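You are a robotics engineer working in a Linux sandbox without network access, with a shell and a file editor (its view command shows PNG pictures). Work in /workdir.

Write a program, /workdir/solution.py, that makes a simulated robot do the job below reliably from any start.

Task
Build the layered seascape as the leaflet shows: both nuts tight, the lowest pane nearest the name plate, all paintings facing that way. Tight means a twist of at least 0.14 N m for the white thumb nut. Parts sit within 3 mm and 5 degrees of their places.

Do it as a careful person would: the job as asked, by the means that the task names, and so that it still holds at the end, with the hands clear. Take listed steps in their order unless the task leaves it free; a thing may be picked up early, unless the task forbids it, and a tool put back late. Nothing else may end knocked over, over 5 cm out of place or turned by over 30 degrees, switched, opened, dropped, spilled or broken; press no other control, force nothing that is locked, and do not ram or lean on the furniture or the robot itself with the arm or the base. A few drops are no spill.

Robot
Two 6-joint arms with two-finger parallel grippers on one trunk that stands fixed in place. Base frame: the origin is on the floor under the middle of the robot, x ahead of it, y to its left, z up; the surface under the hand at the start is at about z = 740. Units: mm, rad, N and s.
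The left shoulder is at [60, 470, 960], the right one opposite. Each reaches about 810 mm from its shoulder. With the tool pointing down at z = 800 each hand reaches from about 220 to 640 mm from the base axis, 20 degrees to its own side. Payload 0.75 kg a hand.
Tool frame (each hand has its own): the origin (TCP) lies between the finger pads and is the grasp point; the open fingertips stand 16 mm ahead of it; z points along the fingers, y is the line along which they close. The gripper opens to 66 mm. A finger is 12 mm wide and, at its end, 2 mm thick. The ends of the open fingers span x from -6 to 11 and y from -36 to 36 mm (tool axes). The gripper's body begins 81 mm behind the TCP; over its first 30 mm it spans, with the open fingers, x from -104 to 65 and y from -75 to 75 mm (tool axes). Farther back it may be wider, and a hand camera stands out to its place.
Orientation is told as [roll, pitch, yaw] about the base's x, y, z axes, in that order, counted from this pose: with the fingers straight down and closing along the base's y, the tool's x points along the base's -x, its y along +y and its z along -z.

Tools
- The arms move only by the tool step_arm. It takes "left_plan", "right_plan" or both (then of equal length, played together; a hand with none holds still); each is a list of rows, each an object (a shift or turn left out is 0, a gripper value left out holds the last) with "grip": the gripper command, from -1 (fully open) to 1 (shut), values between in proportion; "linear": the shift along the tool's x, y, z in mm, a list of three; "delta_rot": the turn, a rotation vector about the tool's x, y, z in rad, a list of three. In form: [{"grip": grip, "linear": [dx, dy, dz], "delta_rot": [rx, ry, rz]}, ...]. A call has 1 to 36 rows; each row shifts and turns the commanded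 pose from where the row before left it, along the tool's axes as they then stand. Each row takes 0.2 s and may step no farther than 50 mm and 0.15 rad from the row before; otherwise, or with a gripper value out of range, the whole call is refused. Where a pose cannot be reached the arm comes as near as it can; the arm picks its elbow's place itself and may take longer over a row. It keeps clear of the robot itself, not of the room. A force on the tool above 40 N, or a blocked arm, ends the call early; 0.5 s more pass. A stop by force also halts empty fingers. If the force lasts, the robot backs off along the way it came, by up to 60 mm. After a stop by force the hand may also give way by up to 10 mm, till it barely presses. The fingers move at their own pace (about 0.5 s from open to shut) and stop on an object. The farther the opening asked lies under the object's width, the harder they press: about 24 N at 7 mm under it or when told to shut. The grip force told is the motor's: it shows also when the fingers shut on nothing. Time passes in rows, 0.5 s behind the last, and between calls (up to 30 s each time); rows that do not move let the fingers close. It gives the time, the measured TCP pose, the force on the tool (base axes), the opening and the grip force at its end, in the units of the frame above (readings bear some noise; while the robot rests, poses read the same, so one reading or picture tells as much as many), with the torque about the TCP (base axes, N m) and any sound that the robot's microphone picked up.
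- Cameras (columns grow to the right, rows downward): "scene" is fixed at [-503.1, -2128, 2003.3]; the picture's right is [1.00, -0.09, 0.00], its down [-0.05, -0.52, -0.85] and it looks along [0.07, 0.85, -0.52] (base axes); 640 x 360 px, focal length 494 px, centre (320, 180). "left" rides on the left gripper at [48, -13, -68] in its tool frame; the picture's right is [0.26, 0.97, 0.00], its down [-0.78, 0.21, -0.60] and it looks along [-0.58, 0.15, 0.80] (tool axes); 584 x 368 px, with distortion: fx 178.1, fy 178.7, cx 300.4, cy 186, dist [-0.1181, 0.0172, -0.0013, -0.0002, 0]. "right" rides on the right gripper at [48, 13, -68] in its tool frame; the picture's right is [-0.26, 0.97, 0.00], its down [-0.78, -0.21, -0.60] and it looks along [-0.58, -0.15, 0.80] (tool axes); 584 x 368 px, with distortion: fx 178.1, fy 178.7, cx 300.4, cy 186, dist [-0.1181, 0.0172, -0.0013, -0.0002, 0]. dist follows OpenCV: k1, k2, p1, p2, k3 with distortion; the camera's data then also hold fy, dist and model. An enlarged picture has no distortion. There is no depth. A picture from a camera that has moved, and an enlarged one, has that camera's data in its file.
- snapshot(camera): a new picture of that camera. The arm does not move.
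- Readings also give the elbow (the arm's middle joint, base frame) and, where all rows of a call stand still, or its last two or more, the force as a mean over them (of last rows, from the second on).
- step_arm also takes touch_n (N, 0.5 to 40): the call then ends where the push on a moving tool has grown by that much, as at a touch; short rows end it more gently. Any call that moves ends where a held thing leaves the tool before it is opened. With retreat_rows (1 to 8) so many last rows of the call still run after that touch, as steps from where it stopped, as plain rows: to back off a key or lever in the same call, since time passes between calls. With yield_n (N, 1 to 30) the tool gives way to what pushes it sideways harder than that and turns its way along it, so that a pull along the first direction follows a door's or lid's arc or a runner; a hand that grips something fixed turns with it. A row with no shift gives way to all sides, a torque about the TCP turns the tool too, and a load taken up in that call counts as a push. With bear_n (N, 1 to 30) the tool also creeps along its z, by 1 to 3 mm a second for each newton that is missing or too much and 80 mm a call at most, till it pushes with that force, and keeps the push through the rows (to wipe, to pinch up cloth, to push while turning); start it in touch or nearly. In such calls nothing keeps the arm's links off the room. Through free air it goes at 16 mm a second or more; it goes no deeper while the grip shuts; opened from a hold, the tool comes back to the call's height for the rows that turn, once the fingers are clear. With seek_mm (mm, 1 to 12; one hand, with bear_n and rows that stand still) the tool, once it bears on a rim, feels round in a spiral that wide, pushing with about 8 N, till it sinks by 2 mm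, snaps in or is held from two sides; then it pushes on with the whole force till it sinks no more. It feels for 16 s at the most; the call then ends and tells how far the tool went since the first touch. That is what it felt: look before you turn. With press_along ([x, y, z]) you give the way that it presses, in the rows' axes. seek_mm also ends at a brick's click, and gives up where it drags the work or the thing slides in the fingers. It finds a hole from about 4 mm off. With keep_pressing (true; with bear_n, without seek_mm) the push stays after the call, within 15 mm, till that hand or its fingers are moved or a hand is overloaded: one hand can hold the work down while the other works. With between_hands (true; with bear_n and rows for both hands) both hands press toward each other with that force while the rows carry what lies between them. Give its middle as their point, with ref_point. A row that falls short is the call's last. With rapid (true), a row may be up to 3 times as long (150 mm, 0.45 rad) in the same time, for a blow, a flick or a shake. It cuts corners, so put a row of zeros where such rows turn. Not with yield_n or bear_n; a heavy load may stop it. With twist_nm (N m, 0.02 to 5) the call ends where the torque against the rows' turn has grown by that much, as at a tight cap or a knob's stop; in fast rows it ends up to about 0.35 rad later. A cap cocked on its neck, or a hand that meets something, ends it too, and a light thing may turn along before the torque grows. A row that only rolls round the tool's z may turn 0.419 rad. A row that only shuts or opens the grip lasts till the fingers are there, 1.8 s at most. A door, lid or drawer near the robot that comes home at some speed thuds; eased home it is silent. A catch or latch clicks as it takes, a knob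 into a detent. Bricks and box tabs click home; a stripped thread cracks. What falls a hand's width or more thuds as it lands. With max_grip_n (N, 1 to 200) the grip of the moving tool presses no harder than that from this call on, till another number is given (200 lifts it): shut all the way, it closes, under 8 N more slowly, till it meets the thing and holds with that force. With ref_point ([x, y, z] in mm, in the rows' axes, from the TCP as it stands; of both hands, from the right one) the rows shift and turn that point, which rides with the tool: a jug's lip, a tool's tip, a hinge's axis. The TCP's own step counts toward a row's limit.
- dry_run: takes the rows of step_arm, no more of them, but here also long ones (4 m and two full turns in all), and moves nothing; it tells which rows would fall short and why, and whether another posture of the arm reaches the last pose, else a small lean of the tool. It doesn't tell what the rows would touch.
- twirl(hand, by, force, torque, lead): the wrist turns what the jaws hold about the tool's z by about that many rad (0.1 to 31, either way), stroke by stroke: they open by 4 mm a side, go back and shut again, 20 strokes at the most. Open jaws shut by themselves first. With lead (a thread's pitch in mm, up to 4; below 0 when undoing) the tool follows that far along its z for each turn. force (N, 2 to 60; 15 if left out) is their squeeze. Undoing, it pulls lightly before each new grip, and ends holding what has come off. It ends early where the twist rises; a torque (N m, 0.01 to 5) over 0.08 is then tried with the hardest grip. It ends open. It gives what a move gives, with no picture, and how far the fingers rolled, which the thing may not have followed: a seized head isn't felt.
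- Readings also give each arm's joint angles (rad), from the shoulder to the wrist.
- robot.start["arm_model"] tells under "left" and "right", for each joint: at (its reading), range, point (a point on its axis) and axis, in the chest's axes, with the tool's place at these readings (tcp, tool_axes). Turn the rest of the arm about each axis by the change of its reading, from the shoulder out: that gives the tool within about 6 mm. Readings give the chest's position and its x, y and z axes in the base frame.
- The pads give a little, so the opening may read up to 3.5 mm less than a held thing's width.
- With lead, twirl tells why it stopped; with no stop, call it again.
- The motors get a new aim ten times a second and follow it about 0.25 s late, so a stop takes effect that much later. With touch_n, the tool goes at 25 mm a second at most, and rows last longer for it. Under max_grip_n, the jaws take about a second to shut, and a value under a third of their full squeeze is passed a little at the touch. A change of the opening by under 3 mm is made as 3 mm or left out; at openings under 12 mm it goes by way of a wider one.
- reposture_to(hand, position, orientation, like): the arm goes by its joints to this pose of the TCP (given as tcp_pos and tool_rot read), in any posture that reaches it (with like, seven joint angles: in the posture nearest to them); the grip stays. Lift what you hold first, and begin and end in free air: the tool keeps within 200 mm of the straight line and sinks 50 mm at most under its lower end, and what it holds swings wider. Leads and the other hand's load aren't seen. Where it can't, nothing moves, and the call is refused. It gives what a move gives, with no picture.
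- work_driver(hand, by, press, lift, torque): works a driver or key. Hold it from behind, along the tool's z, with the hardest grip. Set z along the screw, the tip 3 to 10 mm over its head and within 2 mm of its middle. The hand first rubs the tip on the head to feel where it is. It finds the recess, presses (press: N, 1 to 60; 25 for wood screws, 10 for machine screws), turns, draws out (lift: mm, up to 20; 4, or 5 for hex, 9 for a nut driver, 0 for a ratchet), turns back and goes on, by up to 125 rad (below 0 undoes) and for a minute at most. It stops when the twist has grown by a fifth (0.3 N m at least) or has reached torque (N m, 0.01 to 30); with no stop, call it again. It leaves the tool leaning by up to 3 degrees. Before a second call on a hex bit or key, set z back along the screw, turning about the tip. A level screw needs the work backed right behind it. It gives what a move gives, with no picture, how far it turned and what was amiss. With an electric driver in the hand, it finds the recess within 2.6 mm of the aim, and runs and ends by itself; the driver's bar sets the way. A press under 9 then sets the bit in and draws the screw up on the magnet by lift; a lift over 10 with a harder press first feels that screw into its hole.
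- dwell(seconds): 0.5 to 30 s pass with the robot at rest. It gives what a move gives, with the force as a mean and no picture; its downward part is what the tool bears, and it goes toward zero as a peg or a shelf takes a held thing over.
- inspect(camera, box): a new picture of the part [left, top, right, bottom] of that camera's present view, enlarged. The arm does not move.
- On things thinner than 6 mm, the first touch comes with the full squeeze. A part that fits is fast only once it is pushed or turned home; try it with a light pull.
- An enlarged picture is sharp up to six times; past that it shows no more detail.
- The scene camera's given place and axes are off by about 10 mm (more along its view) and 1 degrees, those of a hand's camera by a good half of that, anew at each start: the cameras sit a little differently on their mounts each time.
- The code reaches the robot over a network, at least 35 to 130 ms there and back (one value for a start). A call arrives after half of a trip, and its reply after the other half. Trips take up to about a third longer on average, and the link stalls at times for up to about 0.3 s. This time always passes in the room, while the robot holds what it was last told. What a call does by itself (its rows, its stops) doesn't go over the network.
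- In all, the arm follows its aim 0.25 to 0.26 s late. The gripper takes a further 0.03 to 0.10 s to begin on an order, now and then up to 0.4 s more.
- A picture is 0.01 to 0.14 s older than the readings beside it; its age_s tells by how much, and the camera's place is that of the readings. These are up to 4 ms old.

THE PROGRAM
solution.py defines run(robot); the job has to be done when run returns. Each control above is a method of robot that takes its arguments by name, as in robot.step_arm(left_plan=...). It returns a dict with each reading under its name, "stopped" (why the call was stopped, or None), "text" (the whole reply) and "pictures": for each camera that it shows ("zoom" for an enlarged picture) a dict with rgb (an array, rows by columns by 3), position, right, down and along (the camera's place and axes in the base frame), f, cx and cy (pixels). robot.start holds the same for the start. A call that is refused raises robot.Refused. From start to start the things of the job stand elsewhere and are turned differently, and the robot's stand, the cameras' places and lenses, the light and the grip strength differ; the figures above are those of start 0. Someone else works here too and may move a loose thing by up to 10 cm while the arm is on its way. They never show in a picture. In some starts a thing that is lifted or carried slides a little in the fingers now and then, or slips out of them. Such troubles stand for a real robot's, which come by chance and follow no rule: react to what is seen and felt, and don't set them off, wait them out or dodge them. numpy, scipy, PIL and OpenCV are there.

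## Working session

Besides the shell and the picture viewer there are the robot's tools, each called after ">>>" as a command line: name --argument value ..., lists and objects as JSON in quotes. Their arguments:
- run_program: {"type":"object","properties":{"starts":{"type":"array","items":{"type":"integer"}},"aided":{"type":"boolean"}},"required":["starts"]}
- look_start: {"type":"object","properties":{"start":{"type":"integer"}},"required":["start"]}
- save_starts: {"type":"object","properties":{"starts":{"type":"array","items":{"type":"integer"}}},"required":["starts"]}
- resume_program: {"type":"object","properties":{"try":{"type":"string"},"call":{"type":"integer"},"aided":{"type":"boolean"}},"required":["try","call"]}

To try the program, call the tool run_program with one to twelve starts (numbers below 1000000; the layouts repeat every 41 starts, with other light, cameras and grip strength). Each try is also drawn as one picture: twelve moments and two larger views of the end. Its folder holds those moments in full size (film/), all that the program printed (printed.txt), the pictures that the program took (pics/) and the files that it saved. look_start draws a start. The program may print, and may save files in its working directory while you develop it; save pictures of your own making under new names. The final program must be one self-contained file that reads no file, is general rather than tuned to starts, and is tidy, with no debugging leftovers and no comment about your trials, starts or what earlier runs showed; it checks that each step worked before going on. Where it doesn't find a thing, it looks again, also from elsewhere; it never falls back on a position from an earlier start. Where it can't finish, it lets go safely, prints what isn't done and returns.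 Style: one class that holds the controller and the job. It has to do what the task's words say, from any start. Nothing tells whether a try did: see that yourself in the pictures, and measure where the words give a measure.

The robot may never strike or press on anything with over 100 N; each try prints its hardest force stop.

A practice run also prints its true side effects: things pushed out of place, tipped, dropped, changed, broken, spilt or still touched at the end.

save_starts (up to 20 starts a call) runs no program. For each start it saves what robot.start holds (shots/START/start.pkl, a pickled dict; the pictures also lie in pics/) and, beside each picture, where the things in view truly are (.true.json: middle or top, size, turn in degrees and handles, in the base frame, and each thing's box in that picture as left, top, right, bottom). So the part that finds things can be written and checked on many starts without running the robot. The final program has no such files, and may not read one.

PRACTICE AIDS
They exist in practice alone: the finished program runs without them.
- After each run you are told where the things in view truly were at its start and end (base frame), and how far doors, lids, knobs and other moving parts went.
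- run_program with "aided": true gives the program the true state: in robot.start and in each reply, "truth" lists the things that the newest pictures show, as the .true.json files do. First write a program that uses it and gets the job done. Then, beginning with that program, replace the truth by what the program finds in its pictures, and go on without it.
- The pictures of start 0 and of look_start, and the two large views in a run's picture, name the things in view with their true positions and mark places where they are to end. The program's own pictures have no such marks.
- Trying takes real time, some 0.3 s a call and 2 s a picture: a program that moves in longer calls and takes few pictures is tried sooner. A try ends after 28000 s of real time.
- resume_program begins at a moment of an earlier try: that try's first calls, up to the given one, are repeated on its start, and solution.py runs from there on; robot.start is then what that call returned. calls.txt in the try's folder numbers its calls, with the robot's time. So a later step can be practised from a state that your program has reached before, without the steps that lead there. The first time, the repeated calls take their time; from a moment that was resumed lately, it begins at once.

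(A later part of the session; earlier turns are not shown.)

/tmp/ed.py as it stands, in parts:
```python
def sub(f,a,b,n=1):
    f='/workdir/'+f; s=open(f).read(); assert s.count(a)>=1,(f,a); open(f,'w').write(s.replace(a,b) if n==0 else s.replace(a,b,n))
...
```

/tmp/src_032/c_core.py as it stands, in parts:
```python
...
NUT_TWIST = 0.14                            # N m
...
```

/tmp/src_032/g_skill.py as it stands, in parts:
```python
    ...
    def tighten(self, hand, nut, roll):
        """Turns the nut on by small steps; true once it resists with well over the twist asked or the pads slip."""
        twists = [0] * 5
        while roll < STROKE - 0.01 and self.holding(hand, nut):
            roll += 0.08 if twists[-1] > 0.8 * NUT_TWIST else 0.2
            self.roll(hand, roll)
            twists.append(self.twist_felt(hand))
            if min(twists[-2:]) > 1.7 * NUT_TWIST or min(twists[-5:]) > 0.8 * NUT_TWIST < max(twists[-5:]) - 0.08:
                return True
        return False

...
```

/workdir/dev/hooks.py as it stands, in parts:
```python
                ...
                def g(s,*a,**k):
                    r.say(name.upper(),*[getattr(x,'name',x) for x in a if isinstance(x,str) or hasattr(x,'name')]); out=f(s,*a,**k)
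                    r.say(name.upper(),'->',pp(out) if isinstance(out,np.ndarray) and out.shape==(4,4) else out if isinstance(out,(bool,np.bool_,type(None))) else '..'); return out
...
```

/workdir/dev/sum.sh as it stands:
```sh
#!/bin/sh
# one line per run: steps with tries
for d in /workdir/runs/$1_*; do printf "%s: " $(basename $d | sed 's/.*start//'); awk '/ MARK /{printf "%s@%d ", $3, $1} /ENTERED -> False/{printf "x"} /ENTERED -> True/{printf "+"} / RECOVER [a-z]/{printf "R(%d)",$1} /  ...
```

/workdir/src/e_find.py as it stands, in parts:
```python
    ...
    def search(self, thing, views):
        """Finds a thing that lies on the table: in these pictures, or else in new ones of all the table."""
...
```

>>> run_program --starts '[410,434,373,379,408,381,374,407,404,406,395,371]' --aided true

```text
start 410: the program ran to its end; ended at 934 s after 527 calls; force stops 0; side effects: none; picture: runs/035_start410/film.png
truly, at the start (base frame, mm): seascape base middle [535.0, 30.0, 778.0], turned -90.0 degrees; light bar middle [388.0, 13.0, 758.0], turned 10.0 degrees; notched rail middle [545.0, 169.0, 763.0], turned 90.0 degrees; notched rail middle [544.0, -144.0, 763.0], turned 91.0 degrees; sand pane middle [405.0, -245.0, 775.0], turned -90.0 degrees; surf pane middle [390.0, 305.0, 781.0], turned -90.0 degrees; wave pane middle [515.0, -245.0, 787.0], turned -90.0 degrees; boat pane middle [475.0, 305.0, 793.0], turned -90.0 degrees; lighthouse pane middle [560.0, 305.0, 799.0], turned -90.0 degrees; hill pane middle [630.0, -265.0, 805.0], turned -90.0 degrees; sunset pane middle [653.0, 325.0, 811.0], turned -90.0 degrees; white thumb nut middle [466.0, -101.0, 759.0], turned 167.0 degrees; white thumb nut middle [422.0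, 285.0, 759.0], turned -178.0 degrees; seascape board middle [605.0, 30.0, 751.0], turned -90.0 degrees
truly, at the end (base frame, mm): seascape base middle [427.0, 14.0, 778.0], turned -91.0 degrees; light bar middle [427.0, 14.0, 771.0], turned 89.0 degrees; notched rail middle [427.0, 80.0, 785.0], turned 89.0 degrees; notched rail middle [426.0, -51.0, 785.0], turned -91.0 degrees; sand pane middle [361.0, 15.0, 806.0], turned -91.0 degrees; surf pane middle [383.0, 15.0, 812.0], turned -91.0 degrees; wave pane middle [405.0, 15.0, 818.0], turned -90.0 degrees; boat pane middle [426.0, 14.0, 824.0], turned -90.0 degrees; lighthouse pane middle [449.0, 14.0, 830.0], turned -90.0 degrees; hill pane middle [471.0, 14.0, 836.0], turned -90.0 degrees; sunset pane middle [493.0, 14.0, 842.0], turned -90.0 degrees; white thumb nut middle [426.0, -57.0, 807.0], turned 175.0 degrees; white thumb nut middle [427.0, 86.0, 807.0], turned -74.0 degrees; teal t-shirt middle [523.0, -620.0, 770.0], its own corners (two of the hem, then the upper outer ends) [[446.0, -599.0, 742.0], [512.0, -649.0, 745.0], [511.0, -706.0, 741.0], [468.0, -531.0, 741.0]], the middle of its top edge [622.0, -645.0, 749.0], 18% lying open; blue glass block middle [625.0, 478.0, 751.0], turned 75.0 degrees

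start 434: the program ran to its end; ended at 988 s after 578 calls; force stops 0; side effects: none; picture: runs/035_start434/film.png
truly, at the start (base frame, mm): seascape base middle [433.0, 40.0, 778.0], turned 90.0 degrees; light bar middle [434.0, 278.0, 758.0], turned -10.0 degrees; notched rail middle [545.0, 169.0, 763.0], turned 90.0 degrees; notched rail middle [515.0, -133.0, 763.0], turned 85.0 degrees; sand pane middle [405.0, -245.0, 775.0], turned -90.0 degrees; surf pane middle [390.0, 305.0, 781.0], turned -90.0 degrees; wave pane middle [515.0, -245.0, 787.0], turned -90.0 degrees; boat pane middle [475.0, 305.0, 793.0], turned -90.0 degrees; lighthouse pane middle [560.0, 305.0, 799.0], turned -90.0 degrees; hill pane middle [630.0, -265.0, 805.0], turned -90.0 degrees; sunset pane middle [652.0, 325.0, 811.0], turned -90.0 degrees; white thumb nut middle [564.0, -221.0, 759.0], turned 149.0 degrees; white thumb nut middle [421.0, 167.0, 759.0], turned -38.0 degrees; seascape board middle [605.0, 30.0, 751.0], turned -90.0 degrees
truly, at the end (base frame, mm): seascape base middle [435.0, 15.0, 778.0], turned -83.0 degrees; light bar middle [435.0, 14.0, 771.0], turned 97.0 degrees; notched rail middle [444.0, -51.0, 785.0], turned -83.0 degrees; notched rail middle [428.0, 80.0, 785.0], turned 97.0 degrees; sand pane middle [370.0, 7.0, 806.0], turned -84.0 degrees; surf pane middle [392.0, 10.0, 812.0], turned -83.0 degrees; wave pane middle [414.0, 12.0, 818.0], turned -83.0 degrees; boat pane middle [436.0, 15.0, 824.0], turned -83.0 degrees; lighthouse pane middle [458.0, 17.0, 830.0], turned -83.0 degrees; hill pane middle [479.0, 19.0, 836.0], turned -83.0 degrees; sunset pane middle [501.0, 22.0, 842.0], turned -83.0 degrees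; white thumb nut middle [444.0, -56.0, 807.0], turned -159.0 degrees; white thumb nut middle [427.0, 86.0, 807.0], turned -43.0 degrees; teal t-shirt middle [524.0, -620.0, 770.0], its own corners (two of the hem, then the upper outer ends) [[446.0, -599.0, 742.0], [512.0, -649.0, 745.0], [511.0, -706.0, 741.0], [468.0, -531.0, 741.0]], the middle of its top edge [622.0, -645.0, 749.0], 18% lying open; blue glass block middle [625.0, 478.0, 751.0], turned 75.0 degrees

start 373: the program ran to its end; ended at 899 s after 510 calls; force stops 0; side effects: none; picture: runs/035_start373/film.png
truly, at the start (base frame, mm): seascape base middle [531.0, 26.0, 778.0], turned -91.0 degrees; light bar middle [370.0, 65.0, 758.0], turned -152.0 degrees; notched rail middle [544.0, 165.0, 763.0], turned 89.0 degrees; notched rail middle [539.0, -113.0, 763.0], turned -91.0 degrees; sand pane middle [396.0, -247.0, 775.0], turned -91.0 degrees; surf pane middle [391.0, 304.0, 781.0], turned -91.0 degrees; wave pane middle [506.0, -249.0, 787.0], turned -91.0 degrees; boat pane middle [476.0, 302.0, 793.0], turned -91.0 degrees; lighthouse pane middle [561.0, 301.0, 799.0], turned -91.0 degrees; hill pane middle [621.0, -271.0, 805.0], turned -91.0 degrees; sunset pane middle [654.0, 319.0, 811.0], turned -91.0 degrees; white thumb nut middle [459.0, -198.0, 759.0], turned 127.0 degrees; white thumb nut middle [420.0, 204.0, 759.0], turned 76.0 degrees; seascape board middle [601.0, 25.0, 751.0], turned -91.0 degrees
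truly, at the end (base frame, mm): seascape base middle [427.0, 37.0, 778.0], turned -96.0 degrees; light bar middle [427.0, 37.0, 771.0], turned -96.0 degrees; notched rail middle [434.0, 102.0, 785.0], turned 84.0 degrees; notched rail middle [421.0, -28.0, 785.0], turned -96.0 degrees; sand pane middle [362.0, 43.0, 806.0], turned -96.0 degrees; surf pane middle [384.0, 41.0, 812.0], turned -96.0 degrees; wave pane middle [406.0, 39.0, 818.0], turned -96.0 degrees; boat pane middle [427.0, 37.0, 824.0], turned -96.0 degrees; lighthouse pane middle [449.0, 35.0, 830.0], turned -96.0 degrees; hill pane middle [470.0, 32.0, 836.0], turned -96.0 degrees; sunset pane middle [492.0, 30.0, 842.0], turned -96.0 degrees; white thumb nut middle [420.0, -34.0, 807.0], turned 143.0 degrees; white thumb nut middle [434.0, 108.0, 807.0], turned 78.0 degrees; blue glass block middle [625.0, 478.0, 751.0], turned 75.0 degrees; teal t-shirt middle [523.0, -620.0, 770.0], its own corners (two of the hem, then the upper outer ends) [[446.0, -599.0, 742.0], [512.0, -649.0, 745.0], [511.0, -706.0, 741.0], [468.0, -531.0, 741.0]], the middle of its top edge [622.0, -645.0, 749.0], 18% lying open

start 379: the program ran to its end; ended at 921 s after 535 calls; force stops 0; side effects: none; picture: runs/035_start379/film.png
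truly, at the start (base frame, mm): seascape base middle [530.0, 19.0, 778.0], turned -91.0 degrees; light bar middle [351.0, 5.0, 758.0], turned -172.0 degrees; notched rail middle [542.0, 158.0, 763.0], turned 89.0 degrees; notched rail middle [538.0, -121.0, 763.0], turned -91.0 degrees; sand pane middle [396.0, -254.0, 775.0], turned -91.0 degrees; surf pane middle [389.0, 296.0, 781.0], turned -91.0 degrees; wave pane middle [506.0, -256.0, 787.0], turned -91.0 degrees; boat pane middle [474.0, 295.0, 793.0], turned -91.0 degrees; lighthouse pane middle [559.0, 293.0, 799.0], turned -91.0 degrees; hill pane middle [621.0, -278.0, 805.0], turned -91.0 degrees; sunset pane middle [652.0, 312.0, 811.0], turned -91.0 degrees; white thumb nut middle [542.0, -239.0, 759.0], turned 33.0 degrees; white thumb nut middle [434.0, 206.0, 759.0], turned -133.0 degrees; seascape board middle [600.0, 18.0, 751.0], turned -91.0 degrees
truly, at the end (base frame, mm): seascape base middle [421.0, 20.0, 778.0], turned -94.0 degrees; light bar middle [421.0, 21.0, 771.0], turned -94.0 degrees; notched rail middle [426.0, 86.0, 785.0], turned 86.0 degrees; notched rail middle [417.0, -45.0, 785.0], turned -94.0 degrees; sand pane middle [355.0, 25.0, 806.0], turned -94.0 degrees; surf pane middle [377.0, 24.0, 812.0], turned -94.0 degrees; wave pane middle [399.0, 22.0, 818.0], turned -94.0 degrees; boat pane middle [421.0, 21.0, 824.0], turned -94.0 degrees; lighthouse pane middle [444.0, 19.0, 830.0], turned -94.0 degrees; hill pane middle [465.0, 17.0, 836.0], turned -94.0 degrees; sunset pane middle [487.0, 16.0, 842.0], turned -94.0 degrees; white thumb nut middle [416.0, -51.0, 807.0], turned 54.0 degrees; white thumb nut middle [427.0, 92.0, 807.0], turned -46.0 degrees; teal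 t-shirt middle [523.0, -620.0, 770.0], its own corners (two of the hem, then the upper outer ends) [[446.0, -599.0, 742.0], [512.0, -649.0, 745.0], [511.0, -706.0, 741.0], [468.0, -531.0, 741.0]], the middle of its top edge [622.0, -645.0, 749.0], 18% lying open; blue glass block middle [625.0, 478.0, 751.0], turned 75.0 degrees

start 408: the program ran to its end; ended at 1100 s after 581 calls; force stops 0; side effects: none; picture: runs/035_start408/film.png
truly, at the start (base frame, mm): seascape base middle [535.0, 25.0, 778.0], turned -90.0 degrees; light bar middle [407.0, -1.0, 758.0], turned 3.0 degrees; notched rail middle [423.0, 228.0, 763.0], turned -2.0 degrees; notched rail middle [475.0, -208.0, 763.0], turned -2.0 degrees; sand pane middle [406.0, -251.0, 775.0], turned -90.0 degrees; surf pane middle [388.0, 299.0, 781.0], turned -90.0 degrees; wave pane middle [516.0, -250.0, 787.0], turned -90.0 degrees; boat pane middle [473.0, 299.0, 793.0], turned -90.0 degrees; lighthouse pane middle [558.0, 300.0, 799.0], turned -90.0 degrees; hill pane middle [631.0, -270.0, 805.0], turned -90.0 degrees; sunset pane middle [651.0, 320.0, 811.0], turned -90.0 degrees; white thumb nut middle [573.0, -222.0, 759.0], turned 75.0 degrees; white thumb nut middle [525.0, 308.0, 759.0], turned 37.0 degrees; seascape board middle [605.0, 25.0, 751.0], turned -90.0 degrees
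truly, at the end (base frame, mm): seascape base middle [418.0, 32.0, 778.0], turned -92.0 degrees; light bar middle [418.0, 33.0, 771.0], turned 88.0 degrees; notched rail middle [420.0, 98.0, 785.0], turned 88.0 degrees; notched rail middle [416.0, -33.0, 785.0], turned -92.0 degrees; sand pane middle [352.0, 34.0, 806.0], turned -92.0 degrees; surf pane middle [374.0, 33.0, 812.0], turned -91.0 degrees; wave pane middle [396.0, 33.0, 818.0], turned -91.0 degrees; boat pane middle [418.0, 32.0, 824.0], turned -91.0 degrees; lighthouse pane middle [440.0, 32.0, 830.0], turned -91.0 degrees; hill pane middle [462.0, 31.0, 836.0], turned -92.0 degrees; sunset pane middle [484.0, 30.0, 842.0], turned -91.0 degrees; white thumb nut middle [416.0, -39.0, 807.0], turned 78.0 degrees; white thumb nut middle [420.0, 104.0, 807.0], turned 79.0 degrees; blue glass block middle [625.0, 478.0, 751.0], turned 75.0 degrees; teal t-shirt middle [523.0, -620.0, 770.0], its own corners (two of the hem, then the upper outer ends) [[446.0, -599.0, 742.0], [512.0, -649.0, 745.0], [511.0, -706.0, 741.0], [468.0, -531.0, 741.0]], the middle of its top edge [622.0, -645.0, 749.0], 18% lying open

start 381: the program ran to its end; ended at 892 s after 520 calls; force stops 0; side effects: none; picture: runs/035_start381/film.png
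truly, at the start (base frame, mm): seascape base middle [535.0, 30.0, 778.0], turned -90.0 degrees; light bar middle [385.0, 30.0, 758.0], turned 0.0 degrees; notched rail middle [523.0, 194.0, 763.0], turned -104.0 degrees; notched rail middle [459.0, -185.0, 763.0], turned -166.0 degrees; sand pane middle [405.0, -245.0, 775.0], turned -90.0 degrees; surf pane middle [390.0, 305.0, 781.0], turned -90.0 degrees; wave pane middle [515.0, -245.0, 787.0], turned -90.0 degrees; boat pane middle [475.0, 305.0, 793.0], turned -90.0 degrees; lighthouse pane middle [560.0, 305.0, 799.0], turned -90.0 degrees; hill pane middle [630.0, -265.0, 805.0], turned -90.0 degrees; sunset pane middle [653.0, 325.0, 811.0], turned -90.0 degrees; white thumb nut middle [364.0, -219.0, 759.0], turned -116.0 degrees; white thumb nut middle [345.0, 288.0, 759.0], turned -107.0 degrees; seascape board middle [605.0, 30.0, 751.0], turned -90.0 degrees
truly, at the end (base frame, mm): seascape base middle [441.0, 21.0, 778.0], turned -93.0 degrees; light bar middle [441.0, 21.0, 771.0], turned 87.0 degrees; notched rail middle [444.0, 86.0, 785.0], turned 87.0 degrees; notched rail middle [438.0, -45.0, 785.0], turned -93.0 degrees; sand pane middle [375.0, 24.0, 806.0], turned -93.0 degrees; surf pane middle [397.0, 23.0, 812.0], turned -93.0 degrees; wave pane middle [419.0, 22.0, 818.0], turned -93.0 degrees; boat pane middle [441.0, 21.0, 824.0], turned -93.0 degrees; lighthouse pane middle [463.0, 20.0, 830.0], turned -93.0 degrees; hill pane middle [486.0, 19.0, 836.0], turned -93.0 degrees; sunset pane middle [507.0, 17.0, 842.0], turned -93.0 degrees; white thumb nut middle [438.0, -51.0, 807.0], turned -103.0 degrees; white thumb nut middle [444.0, 92.0, 807.0], turned -13.0 degrees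; teal t-shirt middle [523.0, -620.0, 770.0], its own corners (two of the hem, then the upper outer ends) [[446.0, -599.0, 742.0], [512.0, -649.0, 745.0], [511.0, -706.0, 741.0], [468.0, -531.0, 741.0]], the middle of its top edge [622.0, -645.0, 749.0], 18% lying open; blue glass block middle [625.0, 478.0, 751.0], turned 75.0 degrees

start 374: the program ran to its end; ended at 914 s after 508 calls; force stops 0; side effects: none; picture: runs/035_start374/film.png
truly, at the start (base frame, mm): seascape base middle [535.0, 13.0, 778.0], turned -89.0 degrees; light bar middle [376.0, -80.0, 758.0], turned -164.0 degrees; notched rail middle [478.0, 180.0, 763.0], turned 85.0 degrees; notched rail middle [548.0, -126.0, 763.0], turned -89.0 degrees; sand pane middle [410.0, -264.0, 775.0], turned -89.0 degrees; surf pane middle [386.0, 285.0, 781.0], turned -89.0 degrees; wave pane middle [520.0, -263.0, 787.0], turned -89.0 degrees; boat pane middle [470.0, 287.0, 793.0], turned -89.0 degrees; lighthouse pane middle [555.0, 288.0, 799.0], turned -89.0 degrees; hill pane middle [635.0, -281.0, 805.0], turned -89.0 degrees; sunset pane middle [648.0, 310.0, 811.0], turned -89.0 degrees; white thumb nut middle [706.0, -221.0, 759.0], turned -53.0 degrees; white thumb nut middle [343.0, 210.0, 759.0], turned 65.0 degrees; seascape board middle [605.0, 14.0, 751.0], turned -89.0 degrees
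truly, at the end (base frame, mm): seascape base middle [428.0, 30.0, 778.0], turned -92.0 degrees; light bar middle [428.0, 31.0, 771.0], turned -92.0 degrees; notched rail middle [430.0, 95.0, 785.0], turned 88.0 degrees; notched rail middle [426.0, -35.0, 785.0], turned -92.0 degrees; sand pane middle [362.0, 32.0, 806.0], turned -92.0 degrees; surf pane middle [384.0, 31.0, 812.0], turned -92.0 degrees; wave pane middle [406.0, 31.0, 818.0], turned -92.0 degrees; boat pane middle [427.0, 30.0, 824.0], turned -92.0 degrees; lighthouse pane middle [450.0, 29.0, 830.0], turned -92.0 degrees; hill pane middle [474.0, 29.0, 836.0], turned -92.0 degrees; sunset pane middle [494.0, 28.0, 842.0], turned -92.0 degrees; white thumb nut middle [426.0, -42.0, 807.0], turned 47.0 degrees; white thumb nut middle [430.0, 101.0, 807.0], turned -22.0 degrees; teal t-shirt middle [523.0, -620.0, 770.0], its own corners (two of the hem, then the upper outer ends) [[446.0, -599.0, 742.0], [512.0, -649.0, 745.0], [511.0, -706.0, 741.0], [468.0, -531.0, 741.0]], the middle of its top edge [622.0, -645.0, 749.0], 18% lying open; blue glass block middle [625.0, 478.0, 751.0], turned 75.0 degrees

start 407: the program ran to its end; ended at 871 s after 509 calls; force stops 0; side effects: none; picture: runs/035_start407/film.png
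truly, at the start (base frame, mm): seascape base middle [478.0, -31.0, 778.0], turned -90.0 degrees; light bar middle [317.0, -26.0, 758.0], turned -27.0 degrees; notched rail middle [487.0, 109.0, 763.0], turned 90.0 degrees; notched rail middle [489.0, -170.0, 763.0], turned -90.0 degrees; sand pane middle [349.0, -306.0, 775.0], turned -90.0 degrees; surf pane middle [332.0, 244.0, 781.0], turned -90.0 degrees; wave pane middle [459.0, -306.0, 787.0], turned -90.0 degrees; boat pane middle [417.0, 244.0, 793.0], turned -90.0 degrees; lighthouse pane middle [502.0, 244.0, 799.0], turned -90.0 degrees; hill pane middle [575.0, -325.0, 805.0], turned -90.0 degrees; sunset pane middle [594.0, 265.0, 811.0], turned -90.0 degrees; white thumb nut middle [324.0, -139.0, 759.0], turned -155.0 degrees; white thumb nut middle [386.0, 379.0, 750.0], turned 3.0 degrees; seascape board middle [548.0, -30.0, 751.0], turned -90.0 degrees; teal t-shirt middle [473.0, -670.0, 770.0], its own corners (two of the hem, then the upper outer ends) [[396.0, -649.0, 742.0], [462.0, -699.0, 745.0], [461.0, -756.0, 741.0], [418.0, -581.0, 741.0]], the middle of its top edge [572.0, -695.0, 749.0], 18% lying open
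truly, at the end (base frame, mm): seascape base middle [405.0, 13.0, 778.0], turned -93.0 degrees; light bar middle [405.0, 13.0, 771.0], turned -93.0 degrees; notched rail middle [409.0, 78.0, 785.0], turned 87.0 degrees; notched rail middle [401.0, -52.0, 785.0], turned -93.0 degrees; sand pane middle [339.0, 17.0, 806.0], turned -93.0 degrees; surf pane middle [361.0, 15.0, 812.0], turned -93.0 degrees; wave pane middle [383.0, 14.0, 818.0], turned -93.0 degrees; boat pane middle [405.0, 13.0, 824.0], turned -93.0 degrees; lighthouse pane middle [427.0, 12.0, 830.0], turned -93.0 degrees; hill pane middle [449.0, 11.0, 836.0], turned -93.0 degrees; sunset pane middle [471.0, 9.0, 842.0], turned -93.0 degrees; white thumb nut middle [401.0, -58.0, 807.0], turned -146.0 degrees; white thumb nut middle [409.0, 84.0, 807.0], turned 161.0 degrees; blue glass block middle [575.0, 428.0, 751.0], turned 75.0 degrees; green glass block middle [572.0, 543.0, 751.0], turned -15.0 degrees; blue glass block middle [658.0, 427.0, 751.0], turned -100.0 degrees

start 404: the program ran to its end; ended at 903 s after 507 calls; force stops 0; side effects: none; picture: runs/035_start404/film.png
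truly, at the start (base frame, mm): seascape base middle [535.0, 14.0, 778.0], turned -90.0 degrees; light bar middle [376.0, 3.0, 758.0], turned -152.0 degrees; notched rail middle [546.0, 153.0, 763.0], turned 90.0 degrees; notched rail middle [470.0, -183.0, 763.0], turned 1.0 degrees; sand pane middle [404.0, -261.0, 775.0], turned -90.0 degrees; surf pane middle [392.0, 289.0, 781.0], turned -90.0 degrees; wave pane middle [514.0, -261.0, 787.0], turned -90.0 degrees; boat pane middle [477.0, 289.0, 793.0], turned -90.0 degrees; lighthouse pane middle [562.0, 288.0, 799.0], turned -90.0 degrees; hill pane middle [628.0, -282.0, 805.0], turned -90.0 degrees; sunset pane middle [654.0, 308.0, 811.0], turned -90.0 degrees; white thumb nut middle [554.0, -224.0, 759.0], turned -30.0 degrees; white thumb nut middle [367.0, 122.0, 759.0], turned 162.0 degrees; green glass block middle [622.0, 593.0, 751.0], turned -15.0 degrees; blue glass block middle [625.0, 478.0, 751.0], turned 75.0 degrees; blue glass block middle [706.0, 585.0, 751.0], turned -30.0 degrees
truly, at the end (base frame, mm): seascape base middle [426.0, 6.0, 778.0], turned -89.0 degrees; light bar middle [426.0, 6.0, 771.0], turned -89.0 degrees; notched rail middle [426.0, 71.0, 785.0], turned 91.0 degrees; notched rail middle [427.0, -59.0, 785.0], turned -89.0 degrees; sand pane middle [361.0, 5.0, 806.0], turned -90.0 degrees; surf pane middle [382.0, 6.0, 812.0], turned -89.0 degrees; wave pane middle [405.0, 6.0, 818.0], turned -90.0 degrees; boat pane middle [427.0, 6.0, 824.0], turned -89.0 degrees; lighthouse pane middle [448.0, 6.0, 830.0], turned -90.0 degrees; hill pane middle [470.0, 6.0, 836.0], turned -90.0 degrees; sunset pane middle [493.0, 7.0, 842.0], turned -90.0 degrees; white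 thumb nut middle [427.0, -66.0, 807.0], turned -21.0 degrees; white thumb nut middle [426.0, 77.0, 807.0], turned 78.0 degrees; teal t-shirt middle [523.0, -620.0, 770.0], its own corners (two of the hem, then the upper outer ends) [[446.0, -599.0, 742.0], [512.0, -649.0, 745.0], [511.0, -706.0, 741.0], [468.0, -531.0, 741.0]], the middle of its top edge [622.0, -645.0, 749.0], 18% lying open; blue glass block middle [625.0, 478.0, 751.0], turned 75.0 degrees

start 406: the program ran to its end; ended at 1053 s after 605 calls; force stops 0; side effects: none; picture: runs/035_start406/film.png
truly, at the start (base frame, mm): seascape base middle [474.0, 34.0, 778.0], turned -11.0 degrees; light bar middle [352.0, -177.0, 758.0], turned -4.0 degrees; notched rail middle [545.0, 171.0, 763.0], turned 90.0 degrees; notched rail middle [543.0, -108.0, 763.0], turned -90.0 degrees; sand pane middle [403.0, -243.0, 775.0], turned -90.0 degrees; surf pane middle [391.0, 307.0, 781.0], turned -90.0 degrees; wave pane middle [513.0, -243.0, 787.0], turned -90.0 degrees; boat pane middle [476.0, 307.0, 793.0], turned -90.0 degrees; lighthouse pane middle [561.0, 306.0, 799.0], turned -90.0 degrees; hill pane middle [627.0, -264.0, 805.0], turned -90.0 degrees; sunset pane middle [653.0, 326.0, 811.0], turned -90.0 degrees; white thumb nut middle [455.0, -188.0, 759.0], turned 96.0 degrees; white thumb nut middle [349.0, 179.0, 759.0], turned -165.0 degrees; seascape board middle [604.0, 31.0, 751.0], turned -90.0 degrees
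truly, at the end (base frame, mm): seascape base middle [431.0, 25.0, 778.0], turned -82.0 degrees; light bar middle [430.0, 25.0, 771.0], turned 98.0 degrees; notched rail middle [421.0, 90.0, 785.0], turned 98.0 degrees; notched rail middle [440.0, -40.0, 785.0], turned -82.0 degrees; sand pane middle [365.0, 16.0, 806.0], turned -81.0 degrees; surf pane middle [387.0, 19.0, 812.0], turned -82.0 degrees; wave pane middle [409.0, 22.0, 818.0], turned -82.0 degrees; boat pane middle [430.0, 25.0, 824.0], turned -82.0 degrees; lighthouse pane middle [452.0, 28.0, 830.0], turned -82.0 degrees; hill pane middle [474.0, 31.0, 836.0], turned -82.0 degrees; sunset pane middle [496.0, 35.0, 842.0], turned -82.0 degrees; white thumb nut middle [441.0, -46.0, 807.0], turned -73.0 degrees; white thumb nut middle [420.0, 96.0, 807.0], turned -75.0 degrees; teal t-shirt middle [524.0, -620.0, 770.0], its own corners (two of the hem, then the upper outer ends) [[446.0, -599.0, 742.0], [512.0, -649.0, 745.0], [511.0, -706.0, 741.0], [468.0, -531.0, 741.0]], the middle of its top edge [622.0, -645.0, 749.0], 18% lying open

start 395: the program ran to its end; ended at 843 s after 493 calls; force stops 0; side effects: none; picture: runs/035_start395/film.png
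truly, at the start (base frame, mm): seascape base middle [529.0, 21.0, 778.0], turned -90.0 degrees; light bar middle [344.0, -61.0, 758.0], turned -2.0 degrees; notched rail middle [538.0, 161.0, 763.0], turned 90.0 degrees; notched rail middle [540.0, -118.0, 763.0], turned -90.0 degrees; sand pane middle [402.0, -255.0, 775.0], turned -90.0 degrees; surf pane middle [382.0, 295.0, 781.0], turned -90.0 degrees; wave pane middle [512.0, -254.0, 787.0], turned -90.0 degrees; boat pane middle [467.0, 296.0, 793.0], turned -90.0 degrees; lighthouse pane middle [552.0, 297.0, 799.0], turned -90.0 degrees; hill pane middle [627.0, -273.0, 805.0], turned -90.0 degrees; sunset pane middle [644.0, 317.0, 811.0], turned -90.0 degrees; white thumb nut middle [430.0, -193.0, 759.0], turned 27.0 degrees; white thumb nut middle [416.0, 177.0, 759.0], turned -94.0 degrees; seascape board middle [599.0, 22.0, 751.0], turned -90.0 degrees; seascape leaflet middle [771.0, 23.0, 883.0], turned -90.0 degrees
truly, at the end (base frame, mm): seascape base middle [434.0, 5.0, 778.0], turned -91.0 degrees; light bar middle [434.0, 5.0, 771.0], turned 89.0 degrees; notched rail middle [435.0, 71.0, 785.0], turned 89.0 degrees; notched rail middle [433.0, -60.0, 785.0], turned -91.0 degrees; sand pane middle [368.0, 7.0, 806.0], turned -91.0 degrees; surf pane middle [390.0, 7.0, 812.0], turned -91.0 degrees; wave pane middle [412.0, 5.0, 818.0], turned -91.0 degrees; boat pane middle [434.0, 6.0, 824.0], turned -91.0 degrees; lighthouse pane middle [456.0, 5.0, 830.0], turned -91.0 degrees; hill pane middle [478.0, 4.0, 836.0], turned -91.0 degrees; sunset pane middle [500.0, 4.0, 842.0], turned -91.0 degrees; white thumb nut middle [433.0, -66.0, 807.0], turned -162.0 degrees; white thumb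 nut middle [435.0, 77.0, 807.0], turned -4.0 degrees; blue glass block middle [625.0, 478.0, 751.0], turned 75.0 degrees; teal t-shirt middle [524.0, -620.0, 770.0], its own corners (two of the hem, then the upper outer ends) [[446.0, -599.0, 742.0], [512.0, -649.0, 745.0], [511.0, -706.0, 741.0], [468.0, -531.0, 741.0]], the middle of its top edge [622.0, -645.0, 749.0], 18% lying open

start 371: the program ran to its end; ended at 990 s after 572 calls; force stops 0; side effects: none; picture: runs/035_start371/film.png
truly, at the start (base frame, mm): seascape base middle [477.0, 42.0, 778.0], turned -90.0 degrees; light bar middle [327.0, 42.0, 758.0], turned 0.0 degrees; notched rail middle [487.0, 182.0, 763.0], turned 90.0 degrees; notched rail middle [488.0, -97.0, 763.0], turned -90.0 degrees; sand pane middle [348.0, -233.0, 775.0], turned -90.0 degrees; surf pane middle [332.0, 317.0, 781.0], turned -90.0 degrees; wave pane middle [458.0, -233.0, 787.0], turned -90.0 degrees; boat pane middle [417.0, 317.0, 793.0], turned -90.0 degrees; lighthouse pane middle [502.0, 318.0, 799.0], turned -90.0 degrees; hill pane middle [573.0, -252.0, 805.0], turned -90.0 degrees; sunset pane middle [594.0, 338.0, 811.0], turned -90.0 degrees; white thumb nut middle [284.0, 162.0, 759.0], turned 100.0 degrees; white thumb nut middle [469.0, 320.0, 759.0], turned -176.0 degrees; seascape board middle [547.0, 43.0, 751.0], turned -90.0 degrees; seascape leaflet middle [719.0, 43.0, 883.0], turned -90.0 degrees
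truly, at the end (base frame, mm): seascape base middle [402.0, 26.0, 778.0], turned -92.0 degrees; light bar middle [401.0, 27.0, 771.0], turned 88.0 degrees; notched rail middle [404.0, 92.0, 785.0], turned 88.0 degrees; notched rail middle [399.0, -39.0, 785.0], turned -92.0 degrees; sand pane middle [336.0, 29.0, 806.0], turned -92.0 degrees; surf pane middle [358.0, 28.0, 812.0], turned -92.0 degrees; wave pane middle [380.0, 27.0, 818.0], turned -92.0 degrees; boat pane middle [402.0, 26.0, 824.0], turned -92.0 degrees; lighthouse pane middle [424.0, 25.0, 830.0], turned -92.0 degrees; hill pane middle [446.0, 25.0, 836.0], turned -92.0 degrees; sunset pane middle [468.0, 24.0, 842.0], turned -92.0 degrees; white thumb nut middle [399.0, -45.0, 807.0], turned -30.0 degrees; white thumb nut middle [404.0, 98.0, 807.0], turned -3.0 degrees; teal t-shirt middle [474.0, -570.0, 770.0], its own corners (two of the hem, then the upper outer ends) [[396.0, -549.0, 742.0], [462.0, -599.0, 745.0], [461.0, -656.0, 741.0], [418.0, -481.0, 741.0]], the middle of its top edge [572.0, -595.0, 749.0], 18% lying open; blue glass block middle [575.0, 528.0, 751.0], turned 75.0 degrees; seascape board middle [547.0, 43.0, 751.0], turned -90.0 degrees
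```

```bash
cd /workdir; cp -r src /tmp/src_035; sh dev/sum.sh 035 | sed 's/found@/f/; s/ bar@/ b/; s/ rails@/ r/; s/ near@/ h/; s/ nuts@/ N/; s/\(sand\|surf\|wave\|boat\|lighthouse\|hill\|sunset\|true\)@[0-9]*/./g; s/L[a-z][a-z]([0-9]*)+/+/g' | cut -c1-260; python3 - <<'E'
import glob,re
for d in sorted(glob.glob('/workdir/runs/035_*')):
    L=open(d+'/log.txt').read().split('\n'); out=[]
    for i,l in enumerate(L):
        if 'TIGHTEN -> True' in l:
            tw=[]
            for m in reversed(L[:i]):
                if 'TIGHTEN' in m: break
                x=re.search(r'twist (-?[\d.]+)',m)
                if x: tw.append(float(x[1]))
            tw=tw[::-1]; out.append(' '.join(f'{t*100:.0f}' for t in tw[-9:]))
    print(d[-3:],' | '.join(out))
E
```

```text
371: f48 +bar@71 ++rails@115 ddnear@158 +n+nnuts@328 +. +. +. +. +. +. +Lsu(542). Lsu(554)Lsu(567). 
373: f48 +bar@70 ++rails@114 h125 +Lba(162)Lba(188)n+nnuts@300 +. +. +. +. +. +. +. . 
374: f46 +bar@69 ++rails@112 Lhi(112)Lhi(125)dnear@154 +n+nnuts@299 +. +. +. +. +. +. +. . 
379: f47 +bar@70 S(79)R(79)+Lra(109)t+rails@144 h155 +n+nnuts@306 +. +. +. +. Lli(424)S(436)R(436)+. +. +. . 
381: f46 Lli(50)t+bar@87 d++rails@146 h158 +n+nnuts@312 +. +. +. +. +. +. +. . 
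395: f47 +bar@70 ++rails@114 h125 +n+nnuts@285 +. +. +. +. +. +. +. . 
404: f47 +bar@69 +d+rails@129 dnear@156 +n+nnuts@297 +. +. +. +. +. +. +. . 
406: f46 S(54)R(54)Lli(56)S(69)R(69)+bar@96 ++rails@143 dnear@213 +n+nnuts@360 +. +. Lwa(418)S(429)R(429)+. +. +. +. +. . 
407: f48 +bar@69 ++rails@114 dnear@141 +n+nnuts@300 +. +. +. +. +. +. +. . 
408: f47 +bar@69 d+d+rails@146 Lli(146)Lli(158)dd+near@224 +n+nnuts@372 +. +. +. +. +. +. +. . 
410: f47 +bar@70 d++rails@130 dnear@158 +n+nnuts@316 +. +. +. +. +. +. +. . 
434: f46 +bar@69 d+S(115)R(115)+rails@141 ddnear@217 +n+nnuts@368 +. +. +. +. +. +. +. . 
371 4 1 4 9 4 19 21 26 36 | 9 9 13 7 23 25 21 26 31
373 -1 4 2 7 16 16 13 21 18 | 8 4 7 3 7 9 21 25 31
374 4 11 7 5 6 21 24 27 31 | 5 6 6 1 6 15 21 26 31
379 9 -0 -0 4 12 12 15 22 32 | 5 1 4 3 13 13 14 15 25
381 0 1 5 7 13 14 21 24 32 | 6 2 6 4 9 14 9 28 25
395 6 -2 2 9 20 24 20 22 24 | 21 21 31 36
404 6 1 8 7 15 12 19 26 32 | 7 14 8 11 12 14 21 29 34
406 4 2 3 5 10 7 17 25 28 | 7 4 7 5 10 16 20 29 32
407 -4 -2 6 3 8 12 23 26 25 | 6 9 18 9 28 18 19 12 22
408 7 3 2 8 13 19 23 28 31 | 2 4 0 9 11 18 22 28 25
410 2 -0 4 7 9 6 8 29 30 | 7 2 6 6 7 9 21 29 33
434 8 5 4 5 7 15 17 26 27 | 6 1 -1 5 12 12 20 21 28
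```

```bash
cd /workdir && python3 - <<'E'
import glob,re,numpy as np
rows=[];n=0;free=[]
for d in sorted(glob.glob('/workdir/runs/02[4-9]_*')+glob.glob('/workdir/runs/03[15]_*')):
    try: L=open(d+'/log.txt').read().split('\n')
    except: continue
    for i,l in enumerate(L):
        if 'TIGHTEN -> True' in l:
            tw=[];g=None
            for m in reversed(L[:i]):
                if 'SCREW nut' in m: break
                x=re.search(r'roll \w+ \S+ None at \S+ twist (-?[\d.]+) op (\S+) (\S+)',m)
                if x: tw.append(float(x[1])); g=g or (x[2],x[3])
            tw=tw[::-1]; n+=1; f=np.median(tw[:-9]) if len(tw)>12 else np.nan; free.append(f)
            if min(tw[-2:])<=.238: rows.append((float(g[1]),d[-12:],g[0],f,' '.join(f'{t*100:.0f}' for t in tw[-12:])))
print(n,'free',np.nanpercentile(free,[0,10,50,90,100]))
for r in sorted(rows): print(*r[:3],'%.3f'%r[3],r[4])
E
grep -h "TRUE white" runs/035_start373/log.txt | tail -3; grep -h "grip .* 0 ->" runs/035_start373/log.txt | head -3; ls runs/035_start407/ov04[5-9].jpg; sed -n '/^4[5-8] /p' runs/035_start407/log.txt | grep "see nut" | cut -c1-200
```

```text
88 free [0.005  0.0206 0.046  0.0735 0.0855]
21.9 024_start161 19.5 0.028 5 3 3 -3 2 13 11 23 22 19 17 14
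22.0 026_start205 19.2 0.033 6 2 3 2 4 -0 10 12 14 14 15 26
22.5 026_start205 19.5 0.023 4 6 2 8 4 4 10 20 20 24 15 12
24.0 035_start407 19.0 0.065 10 8 7 6 9 18 9 28 18 19 12 22
26.0 031_start330 19.2 0.056 1 6 1 7 -2 8 4 13 16 16 22 28
27.1 024_start142 19.2 0.010 -2 0 5 5 9 7 6 13 13 20 19 26
28.3 026_start209 19.1 0.040 6 8 0 9 1 2 6 13 15 16 23 36
31.1 026_start188 19.2 0.046 7 4 5 2 7 5 7 12 16 20 21 33
31.2 026_start188 19.0 0.010 2 0 0 2 9 11 12 16 13 18 17 24
31.3 035_start395 18.9 0.074 2 7 4 6 -2 2 9 20 24 20 22 24
32.7 035_start381 19.1 0.005 -2 -1 4 0 1 5 7 13 14 21 24 32
32.9 024_start132 19.0 nan -1 4 2 4 9 8 7 12 12 13 16 32
32.9 031_start366 19.0 0.072 10 7 2 -4 4 7 11 24 23 16 14 26
33.0 031_start338 18.9 0.085 10 10 8 4 18 11 3 15 16 24 15 19
33.0 035_start379 18.9 0.053 2 7 6 5 1 4 3 13 13 14 15 25
33.1 024_start137 19.1 0.061 6 9 6 6 6 7 7 13 17 18 23 33
33.1 024_start147 19.3 0.040 4 4 3 1 1 -2 7 12 15 24 21 27
33.1 026_start174 19.0 0.076 5 10 8 10 8 7 8 13 12 14 19 31
33.1 031_start355 19.1 0.074 9 6 7 10 6 7 4 12 16 18 21 27
33.2 026_start203 18.9 0.041 4 4 3 6 1 4 6 11 20 18 23 29
33.2 035_start434 19.2 0.025 3 1 2 6 1 -1 5 12 12 20 21 28
33.3 024_start141 18.9 0.061 4 10 8 6 9 8 13 13 13 16 18 26
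33.3 035_start373 18.9 0.030 3 3 2 -1 4 2 7 16 16 13 21 18
33.5 035_start379 18.9 0.057 10 5 6 9 -0 -0 4 12 12 15 22 32
300     TRUE white thumb nut [434.0, 108.0, 807.0] yaw 78.0 z [798.0, 816.0] tilt=0
354     TRUE white thumb nut [420.0, -34.0, 807.0] yaw 143.0 z [798.0, 816.0] tilt=0
480     TRUE white glass block [798.0, 483.0, 751.0] yaw -105.0 z [740.0, 762.0] tilt=0
55   grip left 0 -> 20.7 32.6
78   grip right 0 -> 32.6 32.7
100   grip left 0 -> 32.9 32.7
runs/035_start407/ov046.jpg
runs/035_start407/ov048.jpg
48   see nut True 0.56/68/1.3 0.57/68/1.2 0.57/68/1.0 moved (0.3,1.1,0.7|0.1,-0.5,0.1) pose (382.3,367.8,750.5|-90.0,-2.9,2.9)
```

```bash
cd /workdir && python3 - <<'E'
exec(open('/tmp/ed.py').read())
sub('src/g_skill.py','''        """Turns the nut on by small steps; true once it resists with well over the twist asked or the pads slip."""
        twists = [0] * 5
''','''        """Turns the nut on by small steps; true once it is tight.

        It then resists with well over the twist asked, or so long that the pads must be slipping over its ribs.
        """
        twists = [0] * 10
''')
sub('src/g_skill.py','''            if min(twists[-2:]) > 1.7 * NUT_TWIST or min(twists[-5:]) > 0.8 * NUT_TWIST < max(twists[-5:]) - 0.08:
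''','''            lasting = min(np.mean(twists[-10:-5]), np.mean(twists[-5:]))
            if min(twists[-2:]) > 1.9 * NUT_TWIST or lasting > 0.95 * NUT_TWIST:
''')
E
```

```text
(no output)
```

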